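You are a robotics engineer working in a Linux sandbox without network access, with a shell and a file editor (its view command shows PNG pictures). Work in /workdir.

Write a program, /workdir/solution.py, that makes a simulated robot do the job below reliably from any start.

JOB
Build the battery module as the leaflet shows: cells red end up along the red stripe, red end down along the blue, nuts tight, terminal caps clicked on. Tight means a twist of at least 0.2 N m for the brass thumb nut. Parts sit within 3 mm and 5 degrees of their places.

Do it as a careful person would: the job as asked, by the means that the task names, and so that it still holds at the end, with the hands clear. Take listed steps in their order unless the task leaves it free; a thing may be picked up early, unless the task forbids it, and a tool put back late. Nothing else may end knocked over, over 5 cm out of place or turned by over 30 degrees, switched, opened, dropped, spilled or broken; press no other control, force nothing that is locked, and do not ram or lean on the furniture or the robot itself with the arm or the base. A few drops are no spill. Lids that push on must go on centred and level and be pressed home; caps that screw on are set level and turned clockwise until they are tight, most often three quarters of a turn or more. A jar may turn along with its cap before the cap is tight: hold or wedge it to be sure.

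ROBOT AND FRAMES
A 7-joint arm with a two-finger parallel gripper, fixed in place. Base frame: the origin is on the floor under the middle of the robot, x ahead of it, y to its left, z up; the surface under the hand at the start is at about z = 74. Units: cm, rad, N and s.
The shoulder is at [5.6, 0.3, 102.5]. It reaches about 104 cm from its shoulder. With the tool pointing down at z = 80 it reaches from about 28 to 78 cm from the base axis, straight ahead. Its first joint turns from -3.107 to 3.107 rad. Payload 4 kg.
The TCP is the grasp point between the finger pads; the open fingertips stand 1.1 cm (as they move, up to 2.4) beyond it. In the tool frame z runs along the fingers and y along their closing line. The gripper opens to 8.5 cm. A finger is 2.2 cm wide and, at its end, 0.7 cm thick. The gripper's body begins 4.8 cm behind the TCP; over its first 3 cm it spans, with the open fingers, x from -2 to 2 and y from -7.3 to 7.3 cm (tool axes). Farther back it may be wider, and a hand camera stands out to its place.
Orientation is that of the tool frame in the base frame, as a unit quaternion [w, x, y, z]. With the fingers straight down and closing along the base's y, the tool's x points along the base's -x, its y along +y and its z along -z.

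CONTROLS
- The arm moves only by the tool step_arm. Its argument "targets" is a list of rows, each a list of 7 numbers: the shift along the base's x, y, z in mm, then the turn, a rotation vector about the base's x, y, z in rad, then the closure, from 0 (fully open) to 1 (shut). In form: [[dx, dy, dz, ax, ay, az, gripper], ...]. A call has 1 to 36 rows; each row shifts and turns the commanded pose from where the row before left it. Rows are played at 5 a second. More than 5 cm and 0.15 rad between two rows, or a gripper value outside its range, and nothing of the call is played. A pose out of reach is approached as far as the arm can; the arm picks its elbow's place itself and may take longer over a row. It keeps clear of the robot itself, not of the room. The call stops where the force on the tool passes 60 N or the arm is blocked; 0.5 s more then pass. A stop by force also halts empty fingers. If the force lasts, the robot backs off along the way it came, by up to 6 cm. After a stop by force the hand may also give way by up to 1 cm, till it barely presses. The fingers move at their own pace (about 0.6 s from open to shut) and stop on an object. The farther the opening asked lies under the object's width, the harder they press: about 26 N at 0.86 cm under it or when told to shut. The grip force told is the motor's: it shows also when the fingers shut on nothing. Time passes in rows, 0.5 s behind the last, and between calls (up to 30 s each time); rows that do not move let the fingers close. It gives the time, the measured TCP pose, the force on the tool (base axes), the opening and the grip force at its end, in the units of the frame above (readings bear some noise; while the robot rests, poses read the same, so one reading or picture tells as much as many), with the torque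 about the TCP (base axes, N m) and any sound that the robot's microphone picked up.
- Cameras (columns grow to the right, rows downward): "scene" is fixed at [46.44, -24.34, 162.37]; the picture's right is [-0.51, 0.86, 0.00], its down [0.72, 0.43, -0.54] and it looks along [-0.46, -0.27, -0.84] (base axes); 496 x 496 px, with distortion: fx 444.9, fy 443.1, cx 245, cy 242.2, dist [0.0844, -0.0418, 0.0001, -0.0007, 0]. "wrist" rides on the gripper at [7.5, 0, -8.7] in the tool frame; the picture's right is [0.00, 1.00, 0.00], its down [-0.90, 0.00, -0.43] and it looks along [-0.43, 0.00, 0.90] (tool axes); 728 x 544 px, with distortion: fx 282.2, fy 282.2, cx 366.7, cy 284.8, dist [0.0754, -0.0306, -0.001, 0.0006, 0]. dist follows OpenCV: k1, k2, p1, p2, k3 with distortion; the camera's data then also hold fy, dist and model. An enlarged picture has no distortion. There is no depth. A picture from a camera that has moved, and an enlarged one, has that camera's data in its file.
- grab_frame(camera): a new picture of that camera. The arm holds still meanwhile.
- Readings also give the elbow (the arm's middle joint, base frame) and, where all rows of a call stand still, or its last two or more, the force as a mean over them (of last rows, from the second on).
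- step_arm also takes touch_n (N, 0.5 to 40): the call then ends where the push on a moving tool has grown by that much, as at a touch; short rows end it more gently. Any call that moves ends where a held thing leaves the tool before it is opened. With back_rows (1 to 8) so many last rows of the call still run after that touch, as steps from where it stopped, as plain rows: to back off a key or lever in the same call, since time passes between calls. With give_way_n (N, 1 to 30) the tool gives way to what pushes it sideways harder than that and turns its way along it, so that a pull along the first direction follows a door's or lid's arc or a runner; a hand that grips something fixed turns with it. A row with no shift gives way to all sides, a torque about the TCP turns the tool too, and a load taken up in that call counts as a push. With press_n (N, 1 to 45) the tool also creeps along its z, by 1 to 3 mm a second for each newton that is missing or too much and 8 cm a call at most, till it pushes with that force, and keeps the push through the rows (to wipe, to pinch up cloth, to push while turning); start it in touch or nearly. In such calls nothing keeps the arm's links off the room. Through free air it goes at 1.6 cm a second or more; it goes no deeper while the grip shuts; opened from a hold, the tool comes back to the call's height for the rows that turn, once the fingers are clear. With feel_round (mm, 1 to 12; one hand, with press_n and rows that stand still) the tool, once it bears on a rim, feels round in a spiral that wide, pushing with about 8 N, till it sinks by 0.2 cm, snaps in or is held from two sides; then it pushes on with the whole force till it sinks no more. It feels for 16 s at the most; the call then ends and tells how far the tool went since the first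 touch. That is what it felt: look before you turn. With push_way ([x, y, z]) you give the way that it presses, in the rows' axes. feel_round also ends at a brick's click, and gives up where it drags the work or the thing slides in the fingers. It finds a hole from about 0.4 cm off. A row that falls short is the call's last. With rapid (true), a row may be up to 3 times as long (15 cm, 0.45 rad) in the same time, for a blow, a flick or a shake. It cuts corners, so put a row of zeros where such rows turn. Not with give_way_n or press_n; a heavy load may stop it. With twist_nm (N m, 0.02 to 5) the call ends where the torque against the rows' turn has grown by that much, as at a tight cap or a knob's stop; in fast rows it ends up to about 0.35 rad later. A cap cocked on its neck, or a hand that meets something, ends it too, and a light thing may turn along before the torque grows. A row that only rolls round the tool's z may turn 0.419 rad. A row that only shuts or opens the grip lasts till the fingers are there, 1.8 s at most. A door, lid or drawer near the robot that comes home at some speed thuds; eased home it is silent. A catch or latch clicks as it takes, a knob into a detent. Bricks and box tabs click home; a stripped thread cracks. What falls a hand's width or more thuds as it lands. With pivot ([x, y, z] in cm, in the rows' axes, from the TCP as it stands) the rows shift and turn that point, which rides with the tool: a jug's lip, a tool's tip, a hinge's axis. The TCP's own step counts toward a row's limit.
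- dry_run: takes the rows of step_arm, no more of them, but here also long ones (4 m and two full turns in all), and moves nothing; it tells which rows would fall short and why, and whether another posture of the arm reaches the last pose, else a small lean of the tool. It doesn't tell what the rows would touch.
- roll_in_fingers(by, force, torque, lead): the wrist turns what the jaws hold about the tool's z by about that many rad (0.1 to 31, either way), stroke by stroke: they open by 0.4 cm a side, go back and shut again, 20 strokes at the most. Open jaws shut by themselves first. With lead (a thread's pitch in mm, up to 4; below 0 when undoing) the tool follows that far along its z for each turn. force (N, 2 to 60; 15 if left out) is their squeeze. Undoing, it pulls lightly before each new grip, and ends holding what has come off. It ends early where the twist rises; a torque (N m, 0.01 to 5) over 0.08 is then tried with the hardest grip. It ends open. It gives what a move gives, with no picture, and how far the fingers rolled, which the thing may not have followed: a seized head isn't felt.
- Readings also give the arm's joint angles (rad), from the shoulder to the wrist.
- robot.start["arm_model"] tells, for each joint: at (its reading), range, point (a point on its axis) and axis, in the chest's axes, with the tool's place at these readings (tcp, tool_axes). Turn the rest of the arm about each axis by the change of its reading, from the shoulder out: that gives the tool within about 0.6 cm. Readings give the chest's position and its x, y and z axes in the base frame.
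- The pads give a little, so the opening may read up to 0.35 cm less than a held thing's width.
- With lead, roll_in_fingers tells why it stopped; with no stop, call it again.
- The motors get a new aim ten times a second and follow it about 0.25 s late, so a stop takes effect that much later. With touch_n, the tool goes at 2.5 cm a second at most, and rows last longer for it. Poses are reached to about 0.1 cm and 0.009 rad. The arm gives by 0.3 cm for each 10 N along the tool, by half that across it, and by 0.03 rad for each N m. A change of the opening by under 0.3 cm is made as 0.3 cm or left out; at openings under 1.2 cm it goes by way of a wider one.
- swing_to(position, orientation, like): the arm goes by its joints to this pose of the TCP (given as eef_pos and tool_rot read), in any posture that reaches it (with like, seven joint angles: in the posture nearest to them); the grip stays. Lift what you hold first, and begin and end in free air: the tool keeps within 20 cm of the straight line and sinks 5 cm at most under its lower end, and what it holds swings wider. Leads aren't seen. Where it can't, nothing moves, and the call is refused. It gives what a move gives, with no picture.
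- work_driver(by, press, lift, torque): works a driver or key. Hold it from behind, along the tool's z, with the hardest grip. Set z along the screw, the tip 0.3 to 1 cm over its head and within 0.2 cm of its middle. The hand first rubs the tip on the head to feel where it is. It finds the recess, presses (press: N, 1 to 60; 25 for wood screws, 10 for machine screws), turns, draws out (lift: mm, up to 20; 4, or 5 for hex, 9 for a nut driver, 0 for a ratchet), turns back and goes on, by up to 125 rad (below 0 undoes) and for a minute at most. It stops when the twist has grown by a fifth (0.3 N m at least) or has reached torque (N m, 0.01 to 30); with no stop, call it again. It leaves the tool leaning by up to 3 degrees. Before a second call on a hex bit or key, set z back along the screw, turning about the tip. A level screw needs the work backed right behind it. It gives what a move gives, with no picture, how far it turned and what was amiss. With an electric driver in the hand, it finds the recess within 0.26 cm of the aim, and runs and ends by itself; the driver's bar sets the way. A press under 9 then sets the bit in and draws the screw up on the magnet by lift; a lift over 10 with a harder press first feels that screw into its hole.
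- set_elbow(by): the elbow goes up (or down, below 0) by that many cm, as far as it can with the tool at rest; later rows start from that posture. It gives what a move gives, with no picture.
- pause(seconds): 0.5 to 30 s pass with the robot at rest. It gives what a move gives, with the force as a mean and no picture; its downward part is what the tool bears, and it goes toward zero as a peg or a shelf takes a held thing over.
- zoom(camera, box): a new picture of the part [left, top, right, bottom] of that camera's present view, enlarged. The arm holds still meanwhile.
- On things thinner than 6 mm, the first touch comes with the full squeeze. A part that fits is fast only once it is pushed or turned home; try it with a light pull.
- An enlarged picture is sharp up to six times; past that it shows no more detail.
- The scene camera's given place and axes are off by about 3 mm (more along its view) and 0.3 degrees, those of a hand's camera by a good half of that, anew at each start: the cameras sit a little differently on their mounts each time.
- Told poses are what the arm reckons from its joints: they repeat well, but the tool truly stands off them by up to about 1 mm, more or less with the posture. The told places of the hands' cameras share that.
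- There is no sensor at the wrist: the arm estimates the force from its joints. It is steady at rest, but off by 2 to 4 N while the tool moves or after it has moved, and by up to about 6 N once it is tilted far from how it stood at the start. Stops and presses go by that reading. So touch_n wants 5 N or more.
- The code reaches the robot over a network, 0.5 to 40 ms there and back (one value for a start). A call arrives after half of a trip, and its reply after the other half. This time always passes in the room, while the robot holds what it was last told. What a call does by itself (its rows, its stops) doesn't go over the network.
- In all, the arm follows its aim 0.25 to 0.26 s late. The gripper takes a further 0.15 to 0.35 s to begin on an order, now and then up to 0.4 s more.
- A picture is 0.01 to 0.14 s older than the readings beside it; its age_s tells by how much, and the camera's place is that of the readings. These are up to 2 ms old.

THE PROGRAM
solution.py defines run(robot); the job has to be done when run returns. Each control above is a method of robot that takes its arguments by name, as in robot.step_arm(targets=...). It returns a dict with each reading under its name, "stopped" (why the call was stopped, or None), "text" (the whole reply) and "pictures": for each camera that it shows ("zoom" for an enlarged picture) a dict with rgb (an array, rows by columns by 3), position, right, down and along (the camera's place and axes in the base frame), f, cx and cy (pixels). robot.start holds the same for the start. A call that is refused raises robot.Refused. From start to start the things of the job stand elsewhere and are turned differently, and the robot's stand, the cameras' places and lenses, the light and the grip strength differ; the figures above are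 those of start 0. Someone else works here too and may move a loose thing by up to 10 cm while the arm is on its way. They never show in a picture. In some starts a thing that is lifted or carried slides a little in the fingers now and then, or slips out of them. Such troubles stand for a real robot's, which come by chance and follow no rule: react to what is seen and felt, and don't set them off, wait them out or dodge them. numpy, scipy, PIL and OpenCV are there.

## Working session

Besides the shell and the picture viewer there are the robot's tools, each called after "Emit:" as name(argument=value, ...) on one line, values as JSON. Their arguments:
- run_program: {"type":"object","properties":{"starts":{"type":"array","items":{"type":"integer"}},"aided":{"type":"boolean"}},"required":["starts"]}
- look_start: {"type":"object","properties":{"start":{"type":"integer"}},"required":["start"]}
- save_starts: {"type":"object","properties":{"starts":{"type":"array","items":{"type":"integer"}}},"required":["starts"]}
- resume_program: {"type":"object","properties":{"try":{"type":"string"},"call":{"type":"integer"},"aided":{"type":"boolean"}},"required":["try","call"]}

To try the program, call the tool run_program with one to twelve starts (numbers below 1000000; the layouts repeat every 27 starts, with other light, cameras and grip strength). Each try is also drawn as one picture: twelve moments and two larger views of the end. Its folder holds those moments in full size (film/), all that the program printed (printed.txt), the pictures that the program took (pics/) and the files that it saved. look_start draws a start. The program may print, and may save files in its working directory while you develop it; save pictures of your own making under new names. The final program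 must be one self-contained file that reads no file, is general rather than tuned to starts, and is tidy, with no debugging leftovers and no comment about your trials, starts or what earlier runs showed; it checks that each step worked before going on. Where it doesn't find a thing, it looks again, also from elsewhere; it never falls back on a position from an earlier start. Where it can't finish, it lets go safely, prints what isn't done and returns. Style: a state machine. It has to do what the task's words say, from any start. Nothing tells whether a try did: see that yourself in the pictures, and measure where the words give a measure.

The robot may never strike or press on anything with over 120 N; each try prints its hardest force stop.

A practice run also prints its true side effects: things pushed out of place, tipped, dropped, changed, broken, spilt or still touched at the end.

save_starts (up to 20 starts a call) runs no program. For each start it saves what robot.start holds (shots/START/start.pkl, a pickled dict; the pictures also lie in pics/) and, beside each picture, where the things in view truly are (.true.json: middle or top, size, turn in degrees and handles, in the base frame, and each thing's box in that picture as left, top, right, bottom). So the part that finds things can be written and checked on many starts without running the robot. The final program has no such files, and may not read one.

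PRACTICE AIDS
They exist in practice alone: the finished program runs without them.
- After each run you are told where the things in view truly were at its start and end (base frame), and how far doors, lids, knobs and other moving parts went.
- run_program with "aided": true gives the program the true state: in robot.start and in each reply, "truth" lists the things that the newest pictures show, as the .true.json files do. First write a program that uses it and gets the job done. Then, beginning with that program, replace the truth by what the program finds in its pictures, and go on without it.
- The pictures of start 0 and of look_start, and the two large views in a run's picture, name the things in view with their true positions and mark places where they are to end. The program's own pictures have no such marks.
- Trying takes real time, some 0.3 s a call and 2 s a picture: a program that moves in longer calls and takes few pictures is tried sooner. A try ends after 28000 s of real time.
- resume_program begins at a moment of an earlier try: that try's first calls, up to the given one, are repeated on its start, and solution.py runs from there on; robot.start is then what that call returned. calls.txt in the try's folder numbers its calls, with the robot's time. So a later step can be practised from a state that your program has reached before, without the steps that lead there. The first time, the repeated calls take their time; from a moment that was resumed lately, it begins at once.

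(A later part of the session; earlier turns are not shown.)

```bash
cd /workdir; ls; wc -l src/*
```

```text
dev
out
pics
runs
shots
solution.py
src
start0
tools
   234 src/10_core.py
   325 src/20_shapes.py
   377 src/30_vision.py
   339 src/40_world.py
   220 src/50_arm.py
   318 src/60_plan.py
   581 src/70_job.py
  2394 total
```

```bash
cd /workdir; cat src/10_core.py src/20_shapes.py
```

```text
"""Builds the battery module of the leaflet with one arm and its cameras.

Lengths are in cm, angles in rad, forces in N. A pose is a 4x4 matrix.

Parts are found by their colours and measured by fitting their edges. Each one is
taken with a grip that suits both its present and its final place, measured again
in the fingers, lowered by touch and checked in a picture.
"""
import functools
import itertools
import re
from dataclasses import dataclass, replace

import cv2
import numpy as np
from scipy.optimize import least_squares
from scipy.spatial.transform import Rotation

UP = np.array([0.0, 0.0, 1.0])
TABLE = 74.0


# ---------------------------------------------------------------- poses and solids

def turn(vector):
    return Rotation.from_rotvec(vector).as_matrix()


def turn_vector(matrix):
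    return Rotation.from_matrix(matrix).as_rotvec()


def pose(place=(0, 0, 0), axes=None):
    result = np.eye(4)
    result[:3, 3] = place
    if axes is not None:
        result[:3, :3] = axes
    return result


def at(x=0.0, y=0.0, z=0.0, yaw=0.0):
    return pose((x, y, z), turn(UP * yaw))


def about_x(angle):
    return pose(axes=turn([angle, 0, 0]))


def about_y(angle):
    return pose(axes=turn([0, angle, 0]))


def inverse(T):
    return pose(-T[:3, :3].T @ T[:3, 3], T[:3, :3].T)


def carry(T, points):
    return np.asarray(points) @ T[:3, :3].T + T[:3, 3]


def shifted(T, shift):
    return pose(T[:3, 3] + shift, T[:3, :3])


def yaw_of(T):
    return np.arctan2(T[1, 0], T[0, 0])


def wrap(angle):
    return (angle + np.pi) % (2 * np.pi) - np.pi


def unit(vectors):
    vectors = np.asarray(vectors, float)
    return vectors / np.maximum(np.linalg.norm(vectors, axis=-1, keepdims=True), 1e-9)


def distance(a, b):
    return float(np.linalg.norm(np.subtract(a, b)))


def angle_between(a, b):
    return float(np.arccos(np.clip(unit(a) @ unit(b), -1, 1)))


def lean_between(A, B):
    """Angle by which two poses are turned against each other."""
    return float(np.linalg.norm(turn_vector(B[:3, :3] @ A[:3, :3].T)))


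def blend(A, B, share):
    """The pose at this share of the way from A to B."""
    spin = turn_vector(B[:3, :3] @ A[:3, :3].T)
    return pose(A[:3, 3] + share * (B[:3, 3] - A[:3, 3]), turn(share * spin) @ A[:3, :3])


def shortest_turn(a, b):
    """Rotation vector that takes direction a to direction b."""
    return unit(np.cross(a, b)) * angle_between(a, b)


def ramp(values, zero, one):
    return np.clip((values - zero) / (one - zero), 0, 1)


class Solids:
    """A set of boxes and cylinders (round about their own z)."""

    def __init__(self, poses=(), halves=(), rounds=()):
        self.poses = np.reshape(poses, (-1, 4, 4)).astype(float)
        self.halves = np.reshape(halves, (-1, 3)).astype(float)
        self.rounds = np.array(rounds, bool)

    def __add__(self, other):
        return Solids(np.concatenate([self.poses, other.poses]),
                      np.concatenate([self.halves, other.halves]),
                      np.concatenate([self.rounds, other.rounds]))

    def __iter__(self):
        return zip(self.poses, self.halves, self.rounds)

    @staticmethod
    def box(low, high, is_round=False):
        return Solids(pose(np.add(low, high) / 2), np.abs(np.subtract(high, low)) / 2, [is_round])

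    def moved(self, T):
        return Solids(T @ self.poses, self.halves, self.rounds)

    def hulls(self, grow=0.0):
        """Corner points of each solid."""
        angles = np.arange(12) * np.pi / 6
        disc = [(np.cos(a), np.sin(a), z) for a in angles for z in (-1, 1)]
        cube = list(itertools.product((-1, 1), repeat=3))
        return [carry(T, np.array(disc if is_round else cube) * (half + grow)) for T, half, is_round in self]

    def skin(self, pitch):
        """Points spread over the surfaces."""
        points = []
        for T, half, is_round in self:
            axes = [np.linspace(-1, 1, int(np.ceil(2 * h / pitch)) + 1) for h in half]
            grid = np.stack(np.meshgrid(*axes), -1).reshape(-1, 3)
            grid = grid[np.abs(grid).max(1) > 0.999]
            if is_round:
                grid[:, :2] /= np.maximum(1, np.linalg.norm(grid[:, :2], axis=1, keepdims=True))
            points.append(carry(T, grid * half))
        return np.concatenate(points)

    def gap(self, points, limit=5.0):
        """Distance of each point from the nearest solid (negative inside), up to limit."""
        flat = np.reshape(points, (-1, 3))
        low, high = flat.min(0) - limit, flat.max(0) + limit
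        gaps = np.full(len(flat), limit)
        for T, half, is_round in self:
            extent = np.abs(T[:3, :3]) @ half
            if np.any(T[:3, 3] + extent < low) or np.any(T[:3, 3] - extent > high):
                continue
            local = np.abs((flat - T[:3, 3]) @ T[:3, :3])
            if is_round:
                out = np.c_[np.hypot(local[:, 0], local[:, 1]) - half[0], local[:, 2] - half[2]]
            else:
                out = local - half
            gaps = np.minimum(gaps, np.linalg.norm(np.maximum(out, 0), axis=1) + np.minimum(out.max(1), 0))
        return gaps.reshape(np.shape(points)[:-1])

    def crossed(self, starts, ends, grow=-0.03):
        """Which of the segments pass through a solid."""
        starts, ends = np.broadcast_arrays(starts, ends)
        hit = np.zeros(len(starts), bool)
        for T, half, is_round in self:
            half = np.maximum(half + grow, 0.01)
            origin = (starts - T[:3, 3]) @ T[:3, :3]
            way = (ends - starts) @ T[:3, :3]
            way[np.abs(way) < 1e-9] = 1e-9
            near, far = (-half * np.sign(way) - origin) / way, (half * np.sign(way) - origin) / way
            enter, leave = np.maximum(near.max(1), 0), np.minimum(far.min(1), 1)
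            if is_round:
                speed = (way[:, :2] ** 2).sum(1)
                closest = -(origin[:, :2] * way[:, :2]).sum(1) / speed
                along = np.clip(closest, enter, np.maximum(enter, leave))
                inside = ((origin[:, :2] + along[:, None] * way[:, :2]) ** 2).sum(1) < half[0] ** 2
                hit |= (enter < leave) & inside
            else:
                hit |= enter < leave
        return hit


# ---------------------------------------------------------------- the hand's body

FULL_OPENING = 8.52
CAMERA = (7.5, 0.0, -8.7)


def tip_depth(opening):
    """How far the fingertips stand beyond the TCP."""
    return 2.45 - 0.0237 * (opening - 1) ** 2


def finger_solids(opening):
    tip, inner = tip_depth(opening), opening / 2
    solids = Solids()
    for side in (1, -1):
        solids += Solids.box((-1.1, side * inner, tip - 0.7), (1.1, side * (inner + 0.7), tip))
        solids += Solids.box((-1.1, side * inner, tip - 4.2), (1.1, side * (inner + 1.35), tip - 0.7))
    return solids


def knuckle_solids(opening):
    tip, inner = tip_depth(opening), opening / 2
    solids = Solids.box((-2.0, -min(inner + 5.6, 7.3), -8.0), (2.0, min(inner + 5.6, 7.3), -4.8))
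    for side in (1, -1):
        solids += Solids.box((-1.9, side * max(inner - 1.0, 0), -4.8),
                             (1.9, side * min(inner + 3.6, 7.3), tip - 4.0))
    return solids


def hand_in_sight(opening):
    """The parts of the hand that the wrist camera sees."""
    tip, inner = tip_depth(opening), opening / 2
    solids = finger_solids(opening) + palm_solids() + Solids.box((-2.0, -4.0, -9.0), (2.0, 4.0, -5.5))
    for side in (1, -1):
        solids += Solids.box((-1.4, side * (inner + 0.1), -5.5), (1.4, side * min(inner + 3.2, 7.3), tip - 4.7))
        solids += Solids.box((-1.9, side * min(inner + 0.1, 2.6), -9.0), (1.9, side * min(inner + 4.1, 7.6), -4.8))
    return solids


def palm_solids():
    return Solids.box((-3.8, -4.3, -14.0), (3.8, 4.3, -7.8))


def wrist_solids():
    return (Solids.box((3.8, -2.6, -12.5), (10.3, 2.6, -8.0))
            + Solids.box((3.5, -4.7, -18.0), (8.6, 4.7, -13.5))
            + Solids.box((-6.1, -2.6, -12.5), (-3.5, 2.6, -8.0))
            + Solids.box((-4.7, -4.7, -35.0), (4.7, 4.7, -14.0), True))


# ---------------------------------------------------------------- the parts

SOCKETS = [(x, y) for y in (1.8, -1.8) for x in (-3.9, -1.3, 1.3, 3.9)]
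TRAY_HOLES = [(x, y) for y in (2.4, -2.4) for x in (-5.4, -1.8, 1.8, 5.4)]
CELL_LENGTH, CELL_RADIUS = 6.5, 0.9
POST_X, POST_TOP = 7.6, 10.0
RED_END_DOWN = at(z=CELL_LENGTH) @ about_x(np.pi)


def sphere_directions(count):
    index = np.arange(count) + 0.5
    z, angle = 1 - 2 * index / count, index * np.pi * (3 - np.sqrt(5))
    return np.c_[np.sqrt(1 - z * z) * np.cos(angle), np.sqrt(1 - z * z) * np.sin(angle), z]


DIRECTIONS = sphere_directions(400)


def circle(x, y, z, radius, count):
    angles = (np.arange(count) + 0.5) * 2 * np.pi / count
    return np.c_[x + radius * np.cos(angles), y + radius * np.sin(angles), np.full(count, z)]


def lattice(xs, ys, zs):
    return np.stack(np.meshgrid(xs, ys, zs), -1).reshape(-1, 3).astype(float)


def border(length, width, z, pitch, corner=0.0):
    """Points along the sides of a rectangle, and the sides' directions."""
    xs, ys = (np.linspace(corner - size / 2, size / 2 - corner, max(3, int(size / pitch)))
              for size in (length, width))
    long_sides, ends = lattice(xs, (-width / 2, width / 2), z), lattice((-length / 2, length / 2), ys, z)
    ways = [(1, 0, 0)] * len(long_sides) + [(0, 1, 0)] * len(ends)
    return np.vstack([long_sides, ends]), np.array(ways, float)


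class Shape:
    """What a part looks like: solids, edges, round walls and patches of colour."""

    def __init__(self):
        self.solids = Solids()
        self.edges = np.zeros((0, 7))        # point, direction, weight
        self.walls = []                      # pose, radius and length of each cylinder
        self.patches = []                    # colour, points, whether they lie beside the part

    def add_edges(self, points, ways, weight):
        self.edges = np.vstack([self.edges, np.c_[points, ways, np.full(len(points), weight)]])

    def ring(self, x, y, z, radius, weight=1.0):
        points = circle(x, y, z, radius, 16 if radius < 0.5 else 28)
        self.add_edges(points, np.cross(UP, unit(points - (x, y, z))), weight)

    def outline(self, length, width, z, corner, y=0.0, weight=1.0):
        points, ways = border(length, width, z, 0.4, corner)
        self.add_edges(points + (0, y, 0), ways, weight)

    def slab(self, length, width, bottom, top, corner):
        self.solids += Solids.box((-length / 2, -width / 2, bottom), (length / 2, width / 2, top))
        self.outline(length, width, top, corner)
        self.outline(length, width, bottom, corner, weight=0.4)

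    def rod(self, x, y, bottom, top, radius, top_radius=None):
        chamfer = 0.0 if top_radius is None else radius - top_radius
        self.solids += Solids.box((x - radius, y - radius, bottom), (x + radius, y + radius, top - chamfer), True)
        self.walls.append((at(x, y, bottom), radius, top - chamfer - bottom))
        self.ring(x, y, top, radius - chamfer)
        self.ring(x, y, bottom, radius, 0.4)

    def paint(self, colour, *points):
        self.patches.append((colour, np.vstack(points), False))

    def surround(self, *points, colour='ground'):
        self.patches.append((colour, np.vstack(points), True))

    def include(self, other, T):
        """Adds another part's solids and edges."""
        self.solids += other.solids.moved(T)
        self.edges = np.vstack([self.edges, np.c_[carry(T, other.edges[:, :3]),
                                                  other.edges[:, 3:6] @ T[:3, :3].T, other.edges[:, 6]]])
        self.walls += [(T @ place, radius, length) for place, radius, length in other.walls]

    def edges_from(self, eye):
        """The fixed edges and the outlines of the round walls, as seen from eye."""
        edges = [self.edges]
        for T, radius, length in self.walls:
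            x, y, _ = carry(inverse(T), eye)
            if np.hypot(x, y) > 1.3 * radius:
                heights = np.linspace(0.12, 0.88, max(3, int(length / 0.22))) * length
                for side in (1, -1):
                    angle = np.arctan2(y, x) + side * np.arccos(radius / np.hypot(x, y))
                    points = carry(T, lattice(radius * np.cos(angle), radius * np.sin(angle), heights))
                    edges.append(np.c_[points, np.tile([*T[:3, 2], 1.0], (len(points), 1))])
        return np.vstack(edges)

    def skin(self):
        return self.solids.skin(0.6)

    def spots(self):
        return np.vstack([points for _, points, _ in self.patches])

    def sight(self):
        """For each of DIRECTIONS, which spots show their colour."""
        columns = []
        for _, points, beside in self.patches:
            starts, rays = np.tile(points, (len(DIRECTIONS), 1)), np.repeat(DIRECTIONS * 60, len(points), 0)
            if beside:
                hidden = self.solids.crossed(starts - rays, starts + rays, 0.2)
            else:
                hidden = self.solids.crossed(starts + rays / 120, starts + rays, 0.15)
            columns.append(~hidden.reshape(len(DIRECTIONS), -1))
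        return np.hstack(columns)


def away_from(points, holes, radius):
    return points[np.all(np.linalg.norm(points[:, None, :2] - np.array(holes), axis=2) > radius, axis=1)]


def spread(half, count):
    return np.linspace(-half, half, count)


def base_shape():
    shape = Shape()
    shape.slab(19.6, 10.0, 0, 1.2, 1.0)
    shape.slab(11.6, 6.2, 1.2, 3.6, 0.6)
    for x, y in SOCKETS:
        shape.ring(x, y, 3.47, 0.93, 0.6)
    for side in (1, -1):
        shape.outline(11.6, 1.4, 1.2, 0.15, y=4.0 * side)
        shape.rod(2.6 * side, 0, 3.6, 4.5, 0.29, 0.2)
        shape.rod(POST_X * side, 0, 1.2, 7.0, 0.6)
        shape.rod(POST_X * side, 0, 7.0, POST_TOP, 0.3, 0.2)
    shape.paint('dark', lattice(spread(5.3, 7), (-2.6, -1.0, 1.0, 2.6), 3.6))
    shape.paint('metal', lattice((-9.1, -6.6, 6.6, 9.1), (-4.3, -2.2, 2.2, 4.3), 1.2))
    stripe = lattice((-5.2, -4.4, -3.6, 3.6, 4.4, 5.2), (3.75, 4.3), 1.2)
    shape.paint('blue', stripe)
    shape.paint('red', stripe * (1, -1, 1))
    shape.surround(border(21.0, 11.4, (0.1, 1.2), 2.5)[0])
    return shape


def cooler_shape():
    shape = Shape()
    shape.slab(10.4, 1.3, 0, 2.6, 0.3)
    shape.solids += Solids.box((-5.0, -0.8, 0.1), (5.0, 0.8, 2.5))
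    for side in (1, -1):
        shape.ring(2.6 * side, 0, 2.6, 0.42, 2.0)
        shape.ring(2.6 * side, 0, 2.48, 0.3, 0.5)
        for z in (0.1, 2.5):
            points = lattice(spread(4.7, 24), 0.8 * side, z)
            shape.add_edges(points, np.tile((1.0, 0, 0), (len(points), 1)), 0.5)
    shape.paint('metal', lattice((-4.8, -3.8, -1.4, 0, 1.4, 3.8, 4.8), (-0.3, 0.3), (0, 2.6)))
    shape.paint('metal or blue', lattice(spread(4.4, 6), (-0.8, 0.8), (0.7, 1.9)))
    shape.surround(border(11.4, 2.6, (0.1, 2.6), 1.3)[0])
    return shape


def cell_shape():
    shape = Shape()
    shape.rod(0, 0, 0, CELL_LENGTH, CELL_RADIUS)
    shape.edges[:, 6] = 1.0
    shape.ring(0, 0, CELL_LENGTH, 0.66)
    shape.ring(0, 0, CELL_LENGTH, 0.405, 0.5)
    shape.ring(0, 0, 0, 0.736)
    shape.paint('green', *(circle(0, 0, z, CELL_RADIUS, 8) for z in (0.5, 1.4, 2.6, 3.8)))
    shape.paint('not red', circle(0, 0, 0, 0.8, 8))
    shape.paint('red', circle(0, 0, 6.0, CELL_RADIUS, 10), circle(0, 0, CELL_LENGTH, 0.78, 10))
    shape.paint('not cell', circle(0, 0, 0, 0.35, 6), circle(0, 0, CELL_LENGTH, 0.3, 6))
    shape.surround(*(circle(0, 0, z, 1.35, 10) for z in (0, 3.25, CELL_LENGTH)), colour='not cell')
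    return shape


def frame_shape():
    shape = Shape()
    shape.slab(17.6, 6.0, 0, 0.9, 0.7)
    shape.rod(0, 0, 0.9, 3.2, 0.85, 0.75)
    for x, y in SOCKETS:
        shape.ring(x, y, 0.9, 0.95)
    for side in (1, -1):
        shape.ring(POST_X * side, 0, 0.9, 0.32, 2.0)
    top = lattice(spread(8.2, 12), (-2.5, -0.4, 0.4, 2.5), 0.9)
    shape.paint('orange', away_from(away_from(top, SOCKETS, 1.25), [(-POST_X, 0), (POST_X, 0)], 0.65))
    shape.surround(border(18.8, 7.2, (0, 0.9), 2.0)[0])
    return shape


def bar_shape():
    shape = Shape()
    shape.slab(11.6, 1.55, 0, 0.3, 0.4)
    shape.rod(2.6, 0, 0.3, 1.6, 0.6, 0.52)
    shape.rod(2.6, 0, 1.6, 2.6, 0.3, 0.2)
    for side in (1, -1):
        shape.ring(5.2 * side, 0, 0.3, 0.235, 2.0)
    shape.paint('bar', away_from(lattice(spread(5.4, 12), (-0.45, 0.45), 0.3), [(2.6, 0)], 0.8))
    shape.surround(border(12.5, 2.45, 0.15, 1.0)[0])
    return shape


def clamp_shape():
    shape = Shape()
    shape.slab(17.6, 5.4, 0, 0.8, 0.7)
    shape.ring(0, 0, 0.8, 0.955)
    for side in (1, -1):
        shape.ring(2.6 * side, -1.8 * side, 0.8, 0.645)
        shape.ring(POST_X * side, 0, 0.8, 0.31, 2.0)
    holes = [(0, 0), (2.6, -1.8), (-2.6, 1.8), (POST_X, 0), (-POST_X, 0)]
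    shape.paint('yellow', away_from(lattice(spread(8.2, 10), (-2.2, 0, 2.2), 0.8), holes, 1.2))
    shape.surround(border(18.8, 6.6, (0, 0.8), 2.0)[0])
    return shape


def nut_shape():
    shape = Shape()
    shape.rod(0, 0, 0.48, 1.4, 1.275, 1.205)
    shape.solids += Solids.box((-0.9, -0.9, 0), (0.9, 0.9, 1.4), True)
    shape.ring(0, 0, 1.315, 1.275, 0.4)
    shape.ring(0, 0, 1.4, 0.347, 2.0)
    shape.paint('yellow', *(circle(0, 0, z, r, 10) for z, r in ((1.4, 0.9), (0.9, 1.29), (0, 0.6))))
    shape.surround(circle(0, 0, 0.2, 1.75, 14), circle(0, 0, 1.4, 1.75, 14))
    return shape


def cap_shape(colour):
    shape = Shape()
    shape.rod(0, 0, 0, 1.5, 0.75, 0.6)
    shape.ring(0, 0, 1.35, 0.75, 0.7)
    shape.paint(colour, circle(0, 0, 1.5, 0.4, 8), circle(0, 0, 0.5, 0.75, 10), circle(0, 0, 1.0, 0.75, 10),
                circle(0, 0, 0, 0.55, 8))
    shape.surround(circle(0, 0, 0, 1.2, 12), circle(0, 0, 1.4, 1.2, 12))
    return shape


def tray_shape():
    shape = Shape()
    shape.slab(14.8, 8.8, 0, 2.4, 0.6)
    for x, y in TRAY_HOLES:
        shape.ring(x, y, 2.4, 0.97, 0.5)
    top = lattice((-6.9, -3.6, 0, 3.6, 6.9), (-3.9, -1.3, 0, 1.3, 3.9), 2.4)
    shape.paint('metal or cell', top)
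    shape.paint('metal', top)
    shape.surround(border(16.0, 10.0, (0, 2.4), 2.0)[0], colour='ground or cell')
    return shape


def rack_shape():
    shape = Shape()
    shape.solids += Solids.box((-6.2, -0.6, 0), (6.2, 0.6, 0.8))
    for side in (1, -1):
        rail = Shape()
        rail.slab(0.95, 16.8, 0, 1.2, 0.2)
        shape.include(rail, at(6.2 * side))
    shape.paint('blue', lattice((-6.2, 6.2), spread(7.8, 11), 1.2))
    shape.paint('blue', lattice(spread(4.8, 7), 0, 0.8))
    shape.surround(lattice((-7.5, -4.9, 4.9, 7.5), (-7.5, -5, -2.5, 2.5, 5, 7.5), 0.6),
                   lattice((-6.2, 6.2), (-9.2, 9.2), 0.6), lattice((-3, 0, 3), (-1.5, 1.5), 0.4), colour='table')
    return shape


def leaflet_shape():
    """The stand with the leaflet. Its origin is the middle of the front foot; it leans toward +y."""
    face = Shape()
    face.solids += Solids.box((-21.2, 0, -0.4), (21.2, 29.7, 0))
    face.outline(42.4, 29.7, 0, 0.5, y=14.85)
    lean = about_x(1.1)
    shape = Shape()
    shape.include(face, lean)
    shape.solids += Solids.box((-21.2, 6.0, 0), (21.2, 19.0, 11.0))
    shape.paint('not table', carry(lean, lattice(spread(20.0, 11), (0.9, 5.0, 12.0), 0)))
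    shape.paint('paper', carry(lean, lattice(spread(20.0, 14), (0.6, 2.0), 0)))
    shape.surround(lattice(spread(20.0, 14), -1.0, 0))
    shape.surround(lattice((-22.6, 22.6), (0, 0.7, 1.5), 0))
    return shape


@dataclass(frozen=True)
class Kind:
    shape: Shape
    count: int
    seed: tuple             # colour by which it is sought, and the heights at which that shows
    rests: tuple            # the poses in which it can stand or lie on the table
    span: float             # turn about the vertical after which it looks the same
    radius: float

    @property
    def pitch(self):
        """Spacing of the places at which it is sought."""
        return float(np.clip(0.1 * self.radius, 0.4, 1.2))


def on_side(radius):
    return at(z=radius) @ about_y(np.pi / 2)


UPRIGHT = np.eye(4)
KINDS = {
    'leaflet': Kind(leaflet_shape(), 1, ('paper', (0.0,)), (UPRIGHT,), 2 * np.pi, 22.0),
    'base': Kind(base_shape(), 1, ('dark', (3.6,)), (UPRIGHT,), 2 * np.pi, 11.0),
    'frame': Kind(frame_shape(), 1, ('orange', (1.5,)), (at(z=0.6),), np.pi, 9.3),
    'clamp': Kind(clamp_shape(), 1, ('yellow', (2.0,)), (at(z=1.2),), np.pi, 9.2),
    'tray': Kind(tray_shape(), 1, ('metal or cell', (2.4,)), (UPRIGHT,), np.pi, 8.6),
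    'cell': Kind(cell_shape(), 8, ('cell', (0.9, 3.5, 6.5)), (UPRIGHT, RED_END_DOWN, on_side(0.9)), 0.0, 0.9),
    'cooler': Kind(cooler_shape(), 1, ('metal', (2.6,)), (UPRIGHT,), np.pi, 5.3),
    'bar': Kind(bar_shape(), 2, ('bar', (0.3,)), (UPRIGHT,), np.pi, 5.9),
    'nut': Kind(nut_shape(), 2, ('yellow', (1.4,)), (UPRIGHT,), 0.0, 1.3),
    'red cap': Kind(cap_shape('red'), 1, ('red', (1.3,)), (UPRIGHT,), 0.0, 0.75),
    'black cap': Kind(cap_shape('dark'), 1, ('dark', (1.3,)), (UPRIGHT,), 0.0, 0.75),
    'rack': Kind(rack_shape(), 1, ('blue', (0.8,)), (UPRIGHT,), np.pi, 10.5),
}

# The colour by which a part is sought when it has gone astray, then the patches that look like it.
HUES = {
    'cooler': ('metal or blue', 'metal', 'blue', 'bar'),
    'cell': ('green',),
    'frame': ('orange', 'bar'),
    'bar': ('bar', 'metal', 'orange'),
    'clamp': ('yellow',),
    'nut': ('brass',),
    'red cap': ('red',),
    'black cap': ('dark',),
}
```

```bash
cd /workdir; cat src/30_vision.py
```

```text
# ---------------------------------------------------------------- pictures

NEUTRAL = (0.0, 0.0, 130.0)     # colour cast toward red and toward blue, and the table's brightness


def colour_maps(rgb, valid, balance):
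    """For each colour name, how well each pixel matches it (0 to 1).

    The table's teal serves as the reference for colour cast and brightness; where little of it
    shows, the given balance does. Overexposed pixels match every colour that may have burnt out.
    """
    red, green, blue = np.moveaxis(cv2.GaussianBlur(rgb, (0, 0), 0.6) + 6, -1, 0)
    burnt_red, burnt = ramp(red, 250, 257), ramp(np.minimum(red, green), 250, 257)
    warm, cold = np.log(red / green), np.log(blue / green)
    table = valid & (np.abs(warm + 0.3) < 0.15) & (np.abs(cold + 0.02) < 0.12) & (green > 60)
    level = balance[2]
    if table.mean() > 0.15:
        balance = np.median(warm[table]) + 0.28, np.median(cold[table]) + 0.015, np.median(green[table])
        share, total = (cv2.resize(cv2.GaussianBlur(image[::4, ::4].astype(np.float32), (0, 0), 7), green.shape[::-1])
                        for image in (table, table * green))
        level = (total + 0.02 * balance[2]) / (share + 0.02)
    warm, cold = warm - balance[0], cold - balance[1]
    light = np.log(green / level)
    grey = ramp(warm, -0.19, -0.11) * ramp(warm, 0.25, 0.15) * ramp(cold, -0.2, -0.12) * ramp(cold, 0.16, 0.09)
    teal = ramp(warm, -0.1, -0.17) * ramp(warm, -0.75, -0.6) * ramp(cold, -0.17, -0.1) * ramp(cold, 0.12, 0.06)
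    maps = {
        'table': teal * ramp(light, -0.9, -0.55) * ramp(light, 0.45, 0.3),
        'green': ramp(cold, -0.08, -0.17) * ramp(warm, -0.1, -0.22),
        'red': ramp(warm, 0.12, 0.3) * ramp(cold + 0.2 * warm, -0.25, -0.12),
        'orange': ramp(warm + 0.15 * (burnt_red - burnt), 0.1, 0.22) * ramp(cold + 0.2 * warm, -0.08, -0.2),
        'yellow': ramp(cold, -0.08, -0.15) * ramp(warm + 0.4 * cold, 0.12, 0.04) * ramp(warm, -0.2, -0.1),
        'blue': ramp(cold, 0.03, 0.09),
        'dark': np.maximum(grey * ramp(light, -0.05, -0.25), ramp(light, -0.4, -0.65) * ramp(warm, 0.3, 0.2)
                           * ramp(np.abs(cold), 0.25, 0.15)),
        'metal': np.maximum(grey * ramp(light, -0.6, -0.35), ramp(light, 0.25, 0.4) * ramp(cold, -0.16, -0.1)),
        'paper': ramp(warm, -0.09, -0.03) * ramp(light, -0.15, 0.1),
    }
    maps['brass'] = maps['yellow'] * ramp(cold, -0.38, -0.5)
    maps['yellow'] = np.maximum(maps['yellow'], burnt)
    for name in ('metal', 'paper'):
        maps[name] = np.maximum(maps[name], burnt * ramp(cold, -0.2, -0.12))
    maps['ground'] = np.maximum(maps['table'], maps['blue'] * ramp(cold, 0.5, 0.4))
    maps['cell'] = np.maximum(maps['green'], maps['red'])
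    maps['bar'] = np.maximum(maps['metal'], ramp(warm, 0.0, 0.08) * ramp(cold + 0.2 * warm, 0.05, 0.0))
    return Colours(maps, warmth=warm - cold, balance=balance)


class Colours(dict):
    """Colour maps that also answer to names like 'not red' and 'metal or blue'."""

    def __missing__(self, name):
        if name.startswith('not '):
            self[name] = 1 - self[name[4:]]
        else:
            first, second = name.split(' or ')
            self[name] = np.maximum(self[first], self[second])
        return self[name]


class View:
    """A picture without distortion, and the pose of its camera."""

    def __init__(self, picture, correction=np.eye(4), hand=Solids(), balance=NEUTRAL):
        rgb = np.asarray(picture['rgb'], np.float32)
        self.height, self.width = rgb.shape[:2]
        self.focal, self.centre = float(picture['f']), np.array([picture['cx'], picture['cy']], float)
        self.valid = np.ones(rgb.shape[:2], bool)
        if 'dist' in picture:
            lens, ideal = (np.array([[self.focal, 0, self.centre[0]], [0, fy, self.centre[1]], [0, 0, 1]])
                           for fy in (picture['fy'], self.focal))
            u, v = cv2.initUndistortRectifyMap(lens, np.array(picture['dist'], float), None, ideal,
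                                               (self.width, self.height), cv2.CV_32FC1)
            rgb = np.clip(cv2.remap(rgb, u, v, cv2.INTER_CUBIC, borderMode=cv2.BORDER_REPLICATE), 0, 255)
            self.valid = (u > 0) & (v > 0) & (u < self.width - 1) & (v < self.height - 1)
        left, _, right = np.linalg.svd(np.column_stack([picture[k] for k in ('right', 'down', 'along')]))
        self.told = pose(picture['position'], left @ right)
        self.pose = self.told @ correction
        self.hand, self.balance = hand, balance
        self.rgb = rgb
        self.smooth = cv2.GaussianBlur(rgb, (0, 0), 0.7)

    @property
    def eye(self):
        return self.pose[:3, 3]

    def colours(self):
        return colour_maps(self.rgb, self.valid, self.balance)

    def clear(self):
        """Mask of the pixels that show something other than the hand."""
        v, u = np.mgrid[1.5:self.height + 1.5:4, 1.5:self.width + 1.5:4]
        ends = self.eye + 40 * self.rays(np.c_[u.ravel(), v.ravel()])
        hidden = self.hand.crossed(self.eye, ends, 0.15).reshape(u.shape)
        return self.valid & ~hidden.repeat(4, 0).repeat(4, 1)[:self.height, :self.width]

    def axes_toward(self, point):
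        """Axes whose z runs along the line of sight to a point."""
        return turn(shortest_turn(self.pose[:3, 2], point - self.eye)) @ self.pose[:3, :3]

    def project(self, points):
        local = (np.asarray(points) - self.eye) @ self.pose[:3, :3]
        return self.focal * local[..., :2] / np.maximum(local[..., 2:], 0.05) + self.centre

    def rays(self, pixels):
        return unit(np.c_[(pixels - self.centre) / self.focal, np.ones(len(pixels))] @ self.pose[:3, :3].T)

    def on_plane(self, pixels, z):
        rays = self.rays(pixels)
        return self.eye + rays * (z - self.eye[2]) / np.minimum(rays[:, 2:], -0.05)

    def lookup(self, image, pixels):
        """Values of an image at the pixels; zero outside the picture."""
        u, v = np.moveaxis(np.rint(pixels).astype(int), -1, 0)
        inside = (u >= 1) & (v >= 1) & (u < self.width - 1) & (v < self.height - 1)
        return image[v * inside, u * inside] * inside

    def sharpness(self, point):
        """Pixels per cm of the table's plane at a point."""
        return self.focal * abs(self.eye[2] - point[2]) / distance(self.eye, point) ** 2

    def fill(self, mask, corners, value):
        """Paints the outline of a convex body into a mask."""
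        if np.max((corners - self.eye) @ self.pose[:3, 2]) > 1:
            pixels = np.clip(self.project(corners), -20000, 20000).astype(np.int32)
            cv2.fillConvexPoly(mask, cv2.convexHull(pixels), int(value))

    def cover(self, solids, grow=0.0):
        """Mask of the pixels that the solids cover."""
        mask = np.zeros((self.height, self.width), np.uint8)
        for corners in solids.hulls(grow):
            self.fill(mask, corners, 1)
        return mask > 0


# ---------------------------------------------------------------- finding by colour

def colour_score(view, shape, poses, known, ground=None, blockers=None):
    """How well the shape's colours match at each pose (0 to 1), and the share that is in sight.

    Pixels outside the mask known speak neither for nor against a pose. ground is the colour
    expected beside the part, if not the usual one. With blockers, the part's own spots count
    wherever those do not hide them.
    """
    poses = np.reshape(poses, (-1, 4, 4))
    spots = shape.spots
    own = np.concatenate([[not beside] * len(points) for _, points, beside in shape.patches])
    telling = own & np.concatenate([['not ' not in colour] * len(points) for colour, points, _ in shape.patches])
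    scores, shares = [], []
    for batch in np.array_split(poses, len(poses) // 2000 + 1):
        middle = batch[:, :3, :3] @ spots.mean(0) + batch[:, :3, 3]
        toward_eye = np.einsum('hji,hj->hi', batch[:, :3, :3], view.eye - middle)
        shown = shape.sight[np.argmax(toward_eye @ DIRECTIONS.T, axis=1)]
        places = spots @ batch[:, :3, :3].transpose(0, 2, 1) + batch[:, None, :3, 3]
        pixels = view.project(places)
        seen = view.lookup(known, pixels)
        if blockers is not None:
            hidden = (blockers + view.hand).crossed(places.reshape(-1, 3), view.eye).reshape(seen.shape)
            seen = np.where(own, view.lookup(view.valid, pixels) & ~hidden, seen)
        seen &= shown
        logs, weights, first = 0.0, 1e-6, 0
        for colour, points, beside in shape.patches:
            colour = ground if beside and ground else colour
            part = slice(first, first + len(points))
            first += len(points)
            count, hidden = seen[:, part].sum(1), (shown[:, part] & ~seen[:, part]).sum(1)
            matched = (view.lookup(view.colours[colour], pixels[:, part]) * seen[:, part]).sum(1)
            weight = np.minimum(count + 0.3 * hidden, 4) / 4
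            logs = logs + weight * np.log(0.03 + (matched + 0.15 * hidden + 0.05) / (count + 0.3 * hidden + 0.1))
            weights = weights + weight
        scores.append(np.exp(logs / weights) * (shown[:, telling].sum(1) >= 4))
        shares.append(seen[:, telling].sum(1) / np.maximum(shown[:, telling].sum(1), 4))
    return np.concatenate(scores), np.concatenate(shares)


def nudged(T, deltas, pivot, axes):
    """The pose after each delta: a shift and a turn about the pivot, both in the given axes."""
    deltas = np.reshape(deltas, (-1, 6))
    turns = turn(deltas[:, 3:] @ axes.T)
    poses = np.tile(np.eye(4), (len(deltas), 1, 1))
    poses[:, :3, :3] = turns @ T[:3, :3]
    poses[:, :3, 3] = turns @ (T[:3, 3] - pivot) + pivot + deltas[:, :3] @ axes.T
    return poses


RANDOM = np.random.default_rng(1)


def climb(view, shape, T, sigma, known, ground=None, axes=np.eye(3)):
    """Improves a pose's colour score by a shrinking random search."""
    pivot = carry(T, shape.spots.mean(0))
    mean, sigma = np.zeros(6), np.array(sigma, float)
    for _ in range(4):
        deltas = mean + sigma * RANDOM.standard_normal((150, 6))
        scores, _ = colour_score(view, shape, nudged(T, deltas, pivot, axes), known, ground)
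        best = deltas[np.argsort(-scores)[:15]]
        mean, sigma = best.mean(0), best.std(0) + 0.15 * sigma
    return nudged(T, mean, pivot, axes)[0]


def seed_places(view, mask, heights, pitch):
    """Where the pixels of a mask lie on planes at these heights, thinned out and shuffled."""
    v, u = np.nonzero(mask)
    places = np.vstack([view.on_plane(np.c_[u, v], z)[:, :2] for z in heights])
    return RANDOM.permutation(np.unique(np.rint(places / pitch), axis=0) * pitch)


def proposals(view, kind, rest, region, known, most):
    """The best-scoring places of a kind of part in one resting pose, within a region of the picture."""
    colour, heights = kind.seed
    span = kind.span if abs(rest[2, 2]) > 0.9 else 2 * np.pi
    yaws = np.arange(0, span, 0.12 if kind.radius > 2 else 0.25) if span else [0.0]
    seeds = region & (view.colours[colour] > 0.5)
    places = seed_places(view, seeds, TABLE + np.array(heights), kind.pitch)[:60000 // len(yaws)]
    if not len(places):
        return []
    middle = carry(rest, kind.shape.spots.mean(0)) * (kind.radius < 2) * (1, 1, 0)
    poses = np.repeat([at(z=TABLE, yaw=yaw) @ shifted(rest, -middle) for yaw in yaws], len(places), axis=0)
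    places = np.tile(places, (len(yaws), 1))
    poses[:, :2, 3] += places
    scores, _ = colour_score(view, kind.shape, poses, known)
    sigma, found = (kind.pitch, kind.pitch, 0, 0, 0, 0.08 if span else 0), []
    while len(found) < most and scores.max() > 0.45:
        best = np.argmax(scores)
        found.append(climb(view, kind.shape, poses[best], sigma, known))
        scores[np.linalg.norm(places - places[best], axis=1) < max(1.5, 0.7 * kind.radius)] = 0
    return found


def stray_proposals(view, kind, colour, solids, region, known, most, variety):
    """The best-scoring poses of a part that may lie in any attitude, on the table or on the solids.

    With variety, several attitudes are proposed for the same place.
    """
    places = seed_places(view, region & known & (view.colours[colour] > 0.5), [TABLE], kind.pitch)[:1200]
    if not len(places):
        return []
    feet = np.c_[places, np.full(len(places), TABLE)]
    slopes, heights = (view.eye - feet) / (view.eye[2] - TABLE), np.arange(0, 12, 0.25)
    gaps = np.minimum(solids.gap(feet[:, None] + slopes[:, None] * heights[:, None], 1.5), heights)
    middle, halves = kind.shape.solids.poses[0, :3, 3], kind.shape.solids.halves[0]
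    free = (gaps >= halves.min() - 0.1) & (np.minimum.accumulate(gaps[:, ::-1], axis=1)[:, ::-1] >= 0)
    rays, levels = np.nonzero(free[:, 1:] & ~free[:, :-1])
    if not len(rays):
        return []
    count = min(50000, 1000 * len(rays))
    pick = RANDOM.integers(len(rays), size=count)
    angles = RANDOM.normal(0, (10, 0.25, 0.35), (count, 3)) + np.outer(RANDOM.integers(4, size=count), UP * np.pi / 2)
    poses = np.tile(np.eye(4), (count, 1, 1))
    poses[:, :3, :3] = Rotation.from_euler('ZYX', angles).as_matrix()
    drop = -(poses[:, 2, :3] @ (np.vstack(kind.shape.solids.hulls()) - middle).T).min(1)
    height = np.maximum(heights[levels[pick] + 1] + RANDOM.random(count) * (drop - halves.min()), drop)
    middles = feet[rays[pick]] + slopes[rays[pick]] * height[:, None]
    poses[:, :3, 3] = middles - poses[:, :3, :3] @ middle
    scores, _ = colour_score(view, kind.shape, poses, known, 'not ' + colour)
    sigma, found = np.array([0.7 * kind.pitch] * 2 + [0.3] + [0.25 / halves.max() ** 0.5] * 3), []
    while len(found) < most and scores.max() > 0.5:
        best = np.argmax(scores)
        found.append(climb(view, kind.shape, poses[best], sigma, known, 'not ' + colour, view.axes_toward(middles[best])))
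        near = np.linalg.norm(middles - middles[best], axis=1) < max(1.2, 0.5 * halves.max())
        agreement = (poses[:, :3, :3] * poses[best, :3, :3]).sum(1)[:, 0 if kind.span else 2:]
        scores[near & (agreement.min(1) > (0.9 if variety else -2))] = 0
    return found


# ---------------------------------------------------------------- measuring by edges

@dataclass
class Fit:
    pose: np.ndarray
    support: float = 0.0        # share of the edges in sight that lie on an edge of the picture
    share: float = 0.0          # share of the edges that are in sight
    matches: tuple = ()         # points of the shape, their pixels, normals and weights


def edges_in_sight(view, shape, T, blockers):
    edges = shape.edges_from(carry(inverse(T), view.eye))
    edges = edges[~shape.solids.moved(T).crossed(carry(T, edges[:, :3]), view.eye)]
    points = carry(T, edges[:, :3])
    seen = view.lookup(view.valid, view.project(points)) & ~(blockers + view.hand).crossed(points, view.eye)
    return edges[seen], edges[seen, 6].sum() / max(edges[:, 6].sum(), 1e-6)


def edge_profiles(view, pixels, normals, reach):
    """Strength of the picture's edges across each model edge, at offsets up to reach."""
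    step = max(0.5, reach / 24)
    lag = max(1, int(round(0.75 / step)))
    offsets = np.arange(-int(reach / step) - lag, int(reach / step) + lag + 1) * step
    lines = pixels[:, None] + offsets[:, None] * normals[:, None]
    along = normals[:, None, ::-1] * (1, -1)
    colours = np.mean([cv2.remap(view.smooth, (lines + k * along).astype(np.float32), None, cv2.INTER_LINEAR,
                                 borderMode=cv2.BORDER_REPLICATE) for k in (-1.5, 0, 1.5)], axis=0)
    change = np.linalg.norm(colours[:, 2 * lag:] - colours[:, :-2 * lag], axis=2)
    level = colours.mean((1, 2))[:, None]
    return offsets[lag:-lag], change / (level + 40)


def edge_peaks(offsets, strength):
    """Offset and merit (0 to 1) of every peak in the profiles."""
    before, here, after = strength[:, :-2], strength[:, 1:-1], strength[:, 2:]
    part = 0.5 * (before - after) / np.minimum(before - 2 * here + after, -1e-9)
    merit = here ** 2 / (here ** 2 + 0.07 ** 2) * (here >= before) * (here > after)
    merit *= np.sqrt(here / (strength.max(1, keepdims=True) + 1e-9))
    return offsets[1:-1] + np.clip(part, -1, 1) * (offsets[1] - offsets[0]), merit


def best_jump(offsets, strength, slopes, weights, sigma):
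    """The delta that brings most edges onto edges of the picture, by a shrinking random search."""
    merit = (strength ** 2 / (strength ** 2 + 0.2 ** 2)).astype(np.float32)
    step, rows = offsets[1] - offsets[0], np.arange(len(strength))
    mean, scatter = np.zeros(6), sigma.copy()
    for count, blur in ((1500, 2.5), (500, 2.0), (300, 1.2), (200, 0.8)):
        soft = cv2.GaussianBlur(merit, (15, 1), blur)
        deltas = mean + scatter * RANDOM.standard_normal((count, 6))
        columns = np.clip(np.rint((deltas @ slopes.T - offsets[0]) / step).astype(int), 0, len(offsets) - 1)
        scores = soft[rows, columns] @ weights / weights.sum() - 0.002 * ((deltas / sigma) ** 2).sum(1)
        best = deltas[np.argsort(-scores)[:8]]
        mean, scatter = best[:3].mean(0), 0.7 * best.std(0) + 0.1 * scatter
    return mean


def fit_edges(view, shape, start, sigma, blockers=Solids(), pivot=None, axes=np.eye(3)):
    """Fits a shape's edges to the picture. sigma tells how uncertain the start is in each delta."""
    sigma = np.maximum(sigma, 1e-4)
    pivot = carry(start, shape.edges[:, :3].mean(0)) if pivot is None else pivot
    delta = np.zeros(6)
    for reach in (None, 7.0, 4.0, 3.0):
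        T = nudged(start, delta, pivot, axes)[0]
        edges, share = edges_in_sight(view, shape, T, blockers)
        if len(edges) < 12:
            return Fit(start)
        points, weights = carry(T, edges[:, :3]), edges[:, 6]
        pixels = view.project(points)
        normals = unit(view.project(points + 0.01 * edges[:, 3:6] @ T[:3, :3].T) - pixels)[:, ::-1] * (-1, 1)
        probes = nudged(start, delta + 1e-3 * np.eye(6), pivot, axes)
        slopes = np.column_stack([((view.project(carry(probe, edges[:, :3])) - pixels) * normals).sum(1) * 1e3
                                  for probe in probes])
        if reach is None:
            reach = 2.5 * np.percentile(np.linalg.norm(slopes * sigma, axis=1), 80)
            if reach > 3:
                delta = best_jump(*edge_profiles(view, pixels, normals, min(reach + 2, 150)), slopes, weights, sigma)
            continue
        peaks, merit = edge_peaks(*edge_profiles(view, pixels, normals, reach))
        step = np.zeros(6)
        for width in np.linspace(reach / 2.5, reach / 4, 4):
            belief = merit * np.exp(-0.5 * ((peaks - (slopes @ step)[:, None]) / width) ** 2)
            total = belief.sum(1)
            aim, trust = (belief * peaks).sum(1) / (total + 1e-9), weights * total / (total + 0.15)
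            weighted = slopes * (trust * min(1.0, 40 / weights.sum()) / 0.2)[:, None]
            step = np.linalg.solve(weighted.T @ slopes + np.diag(sigma ** -2.0), weighted.T @ aim - delta / sigma ** 2)
        delta = delta + step
    near = (merit * (np.abs(peaks - (slopes @ step)[:, None]) < 1.3)).max(1)
    return Fit(nudged(start, delta, pivot, axes)[0], float(near @ weights / weights.sum()), share,
               (edges[:, :3], pixels + aim[:, None] * normals, normals, trust))


def calibrate(views, fits):
    """The wrist camera's offset from its told place, and the pose of the standing thing that all views show."""
    start = at(*fits[0].pose[:2, 3], TABLE, yaw_of(fits[0].pose))
    sigma = np.array([0.25, 0.25, 0.25, 0.004, 0.004, 0.004, 5, 5, 0.02, 0.002, 0.002, 1])

    def unpack(x):
        return pose(x[:3], turn(x[3:6])), nudged(start, x[6:], start[:3, 3], np.eye(3))[0]

    def misfit(x):
        correction, T = unpack(x)
        errors = [x / sigma]
        for view, fit in zip(views, fits):
            points, pixels, normals, trust = fit.matches
            view.pose = view.told @ correction
            errors.append(((view.project(carry(T, points)) - pixels) * normals).sum(1) * np.sqrt(trust) * 0.6)
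        return np.concatenate(errors)

    return unpack(least_squares(misfit, np.zeros(12), x_scale=sigma, loss='soft_l1').x)
```

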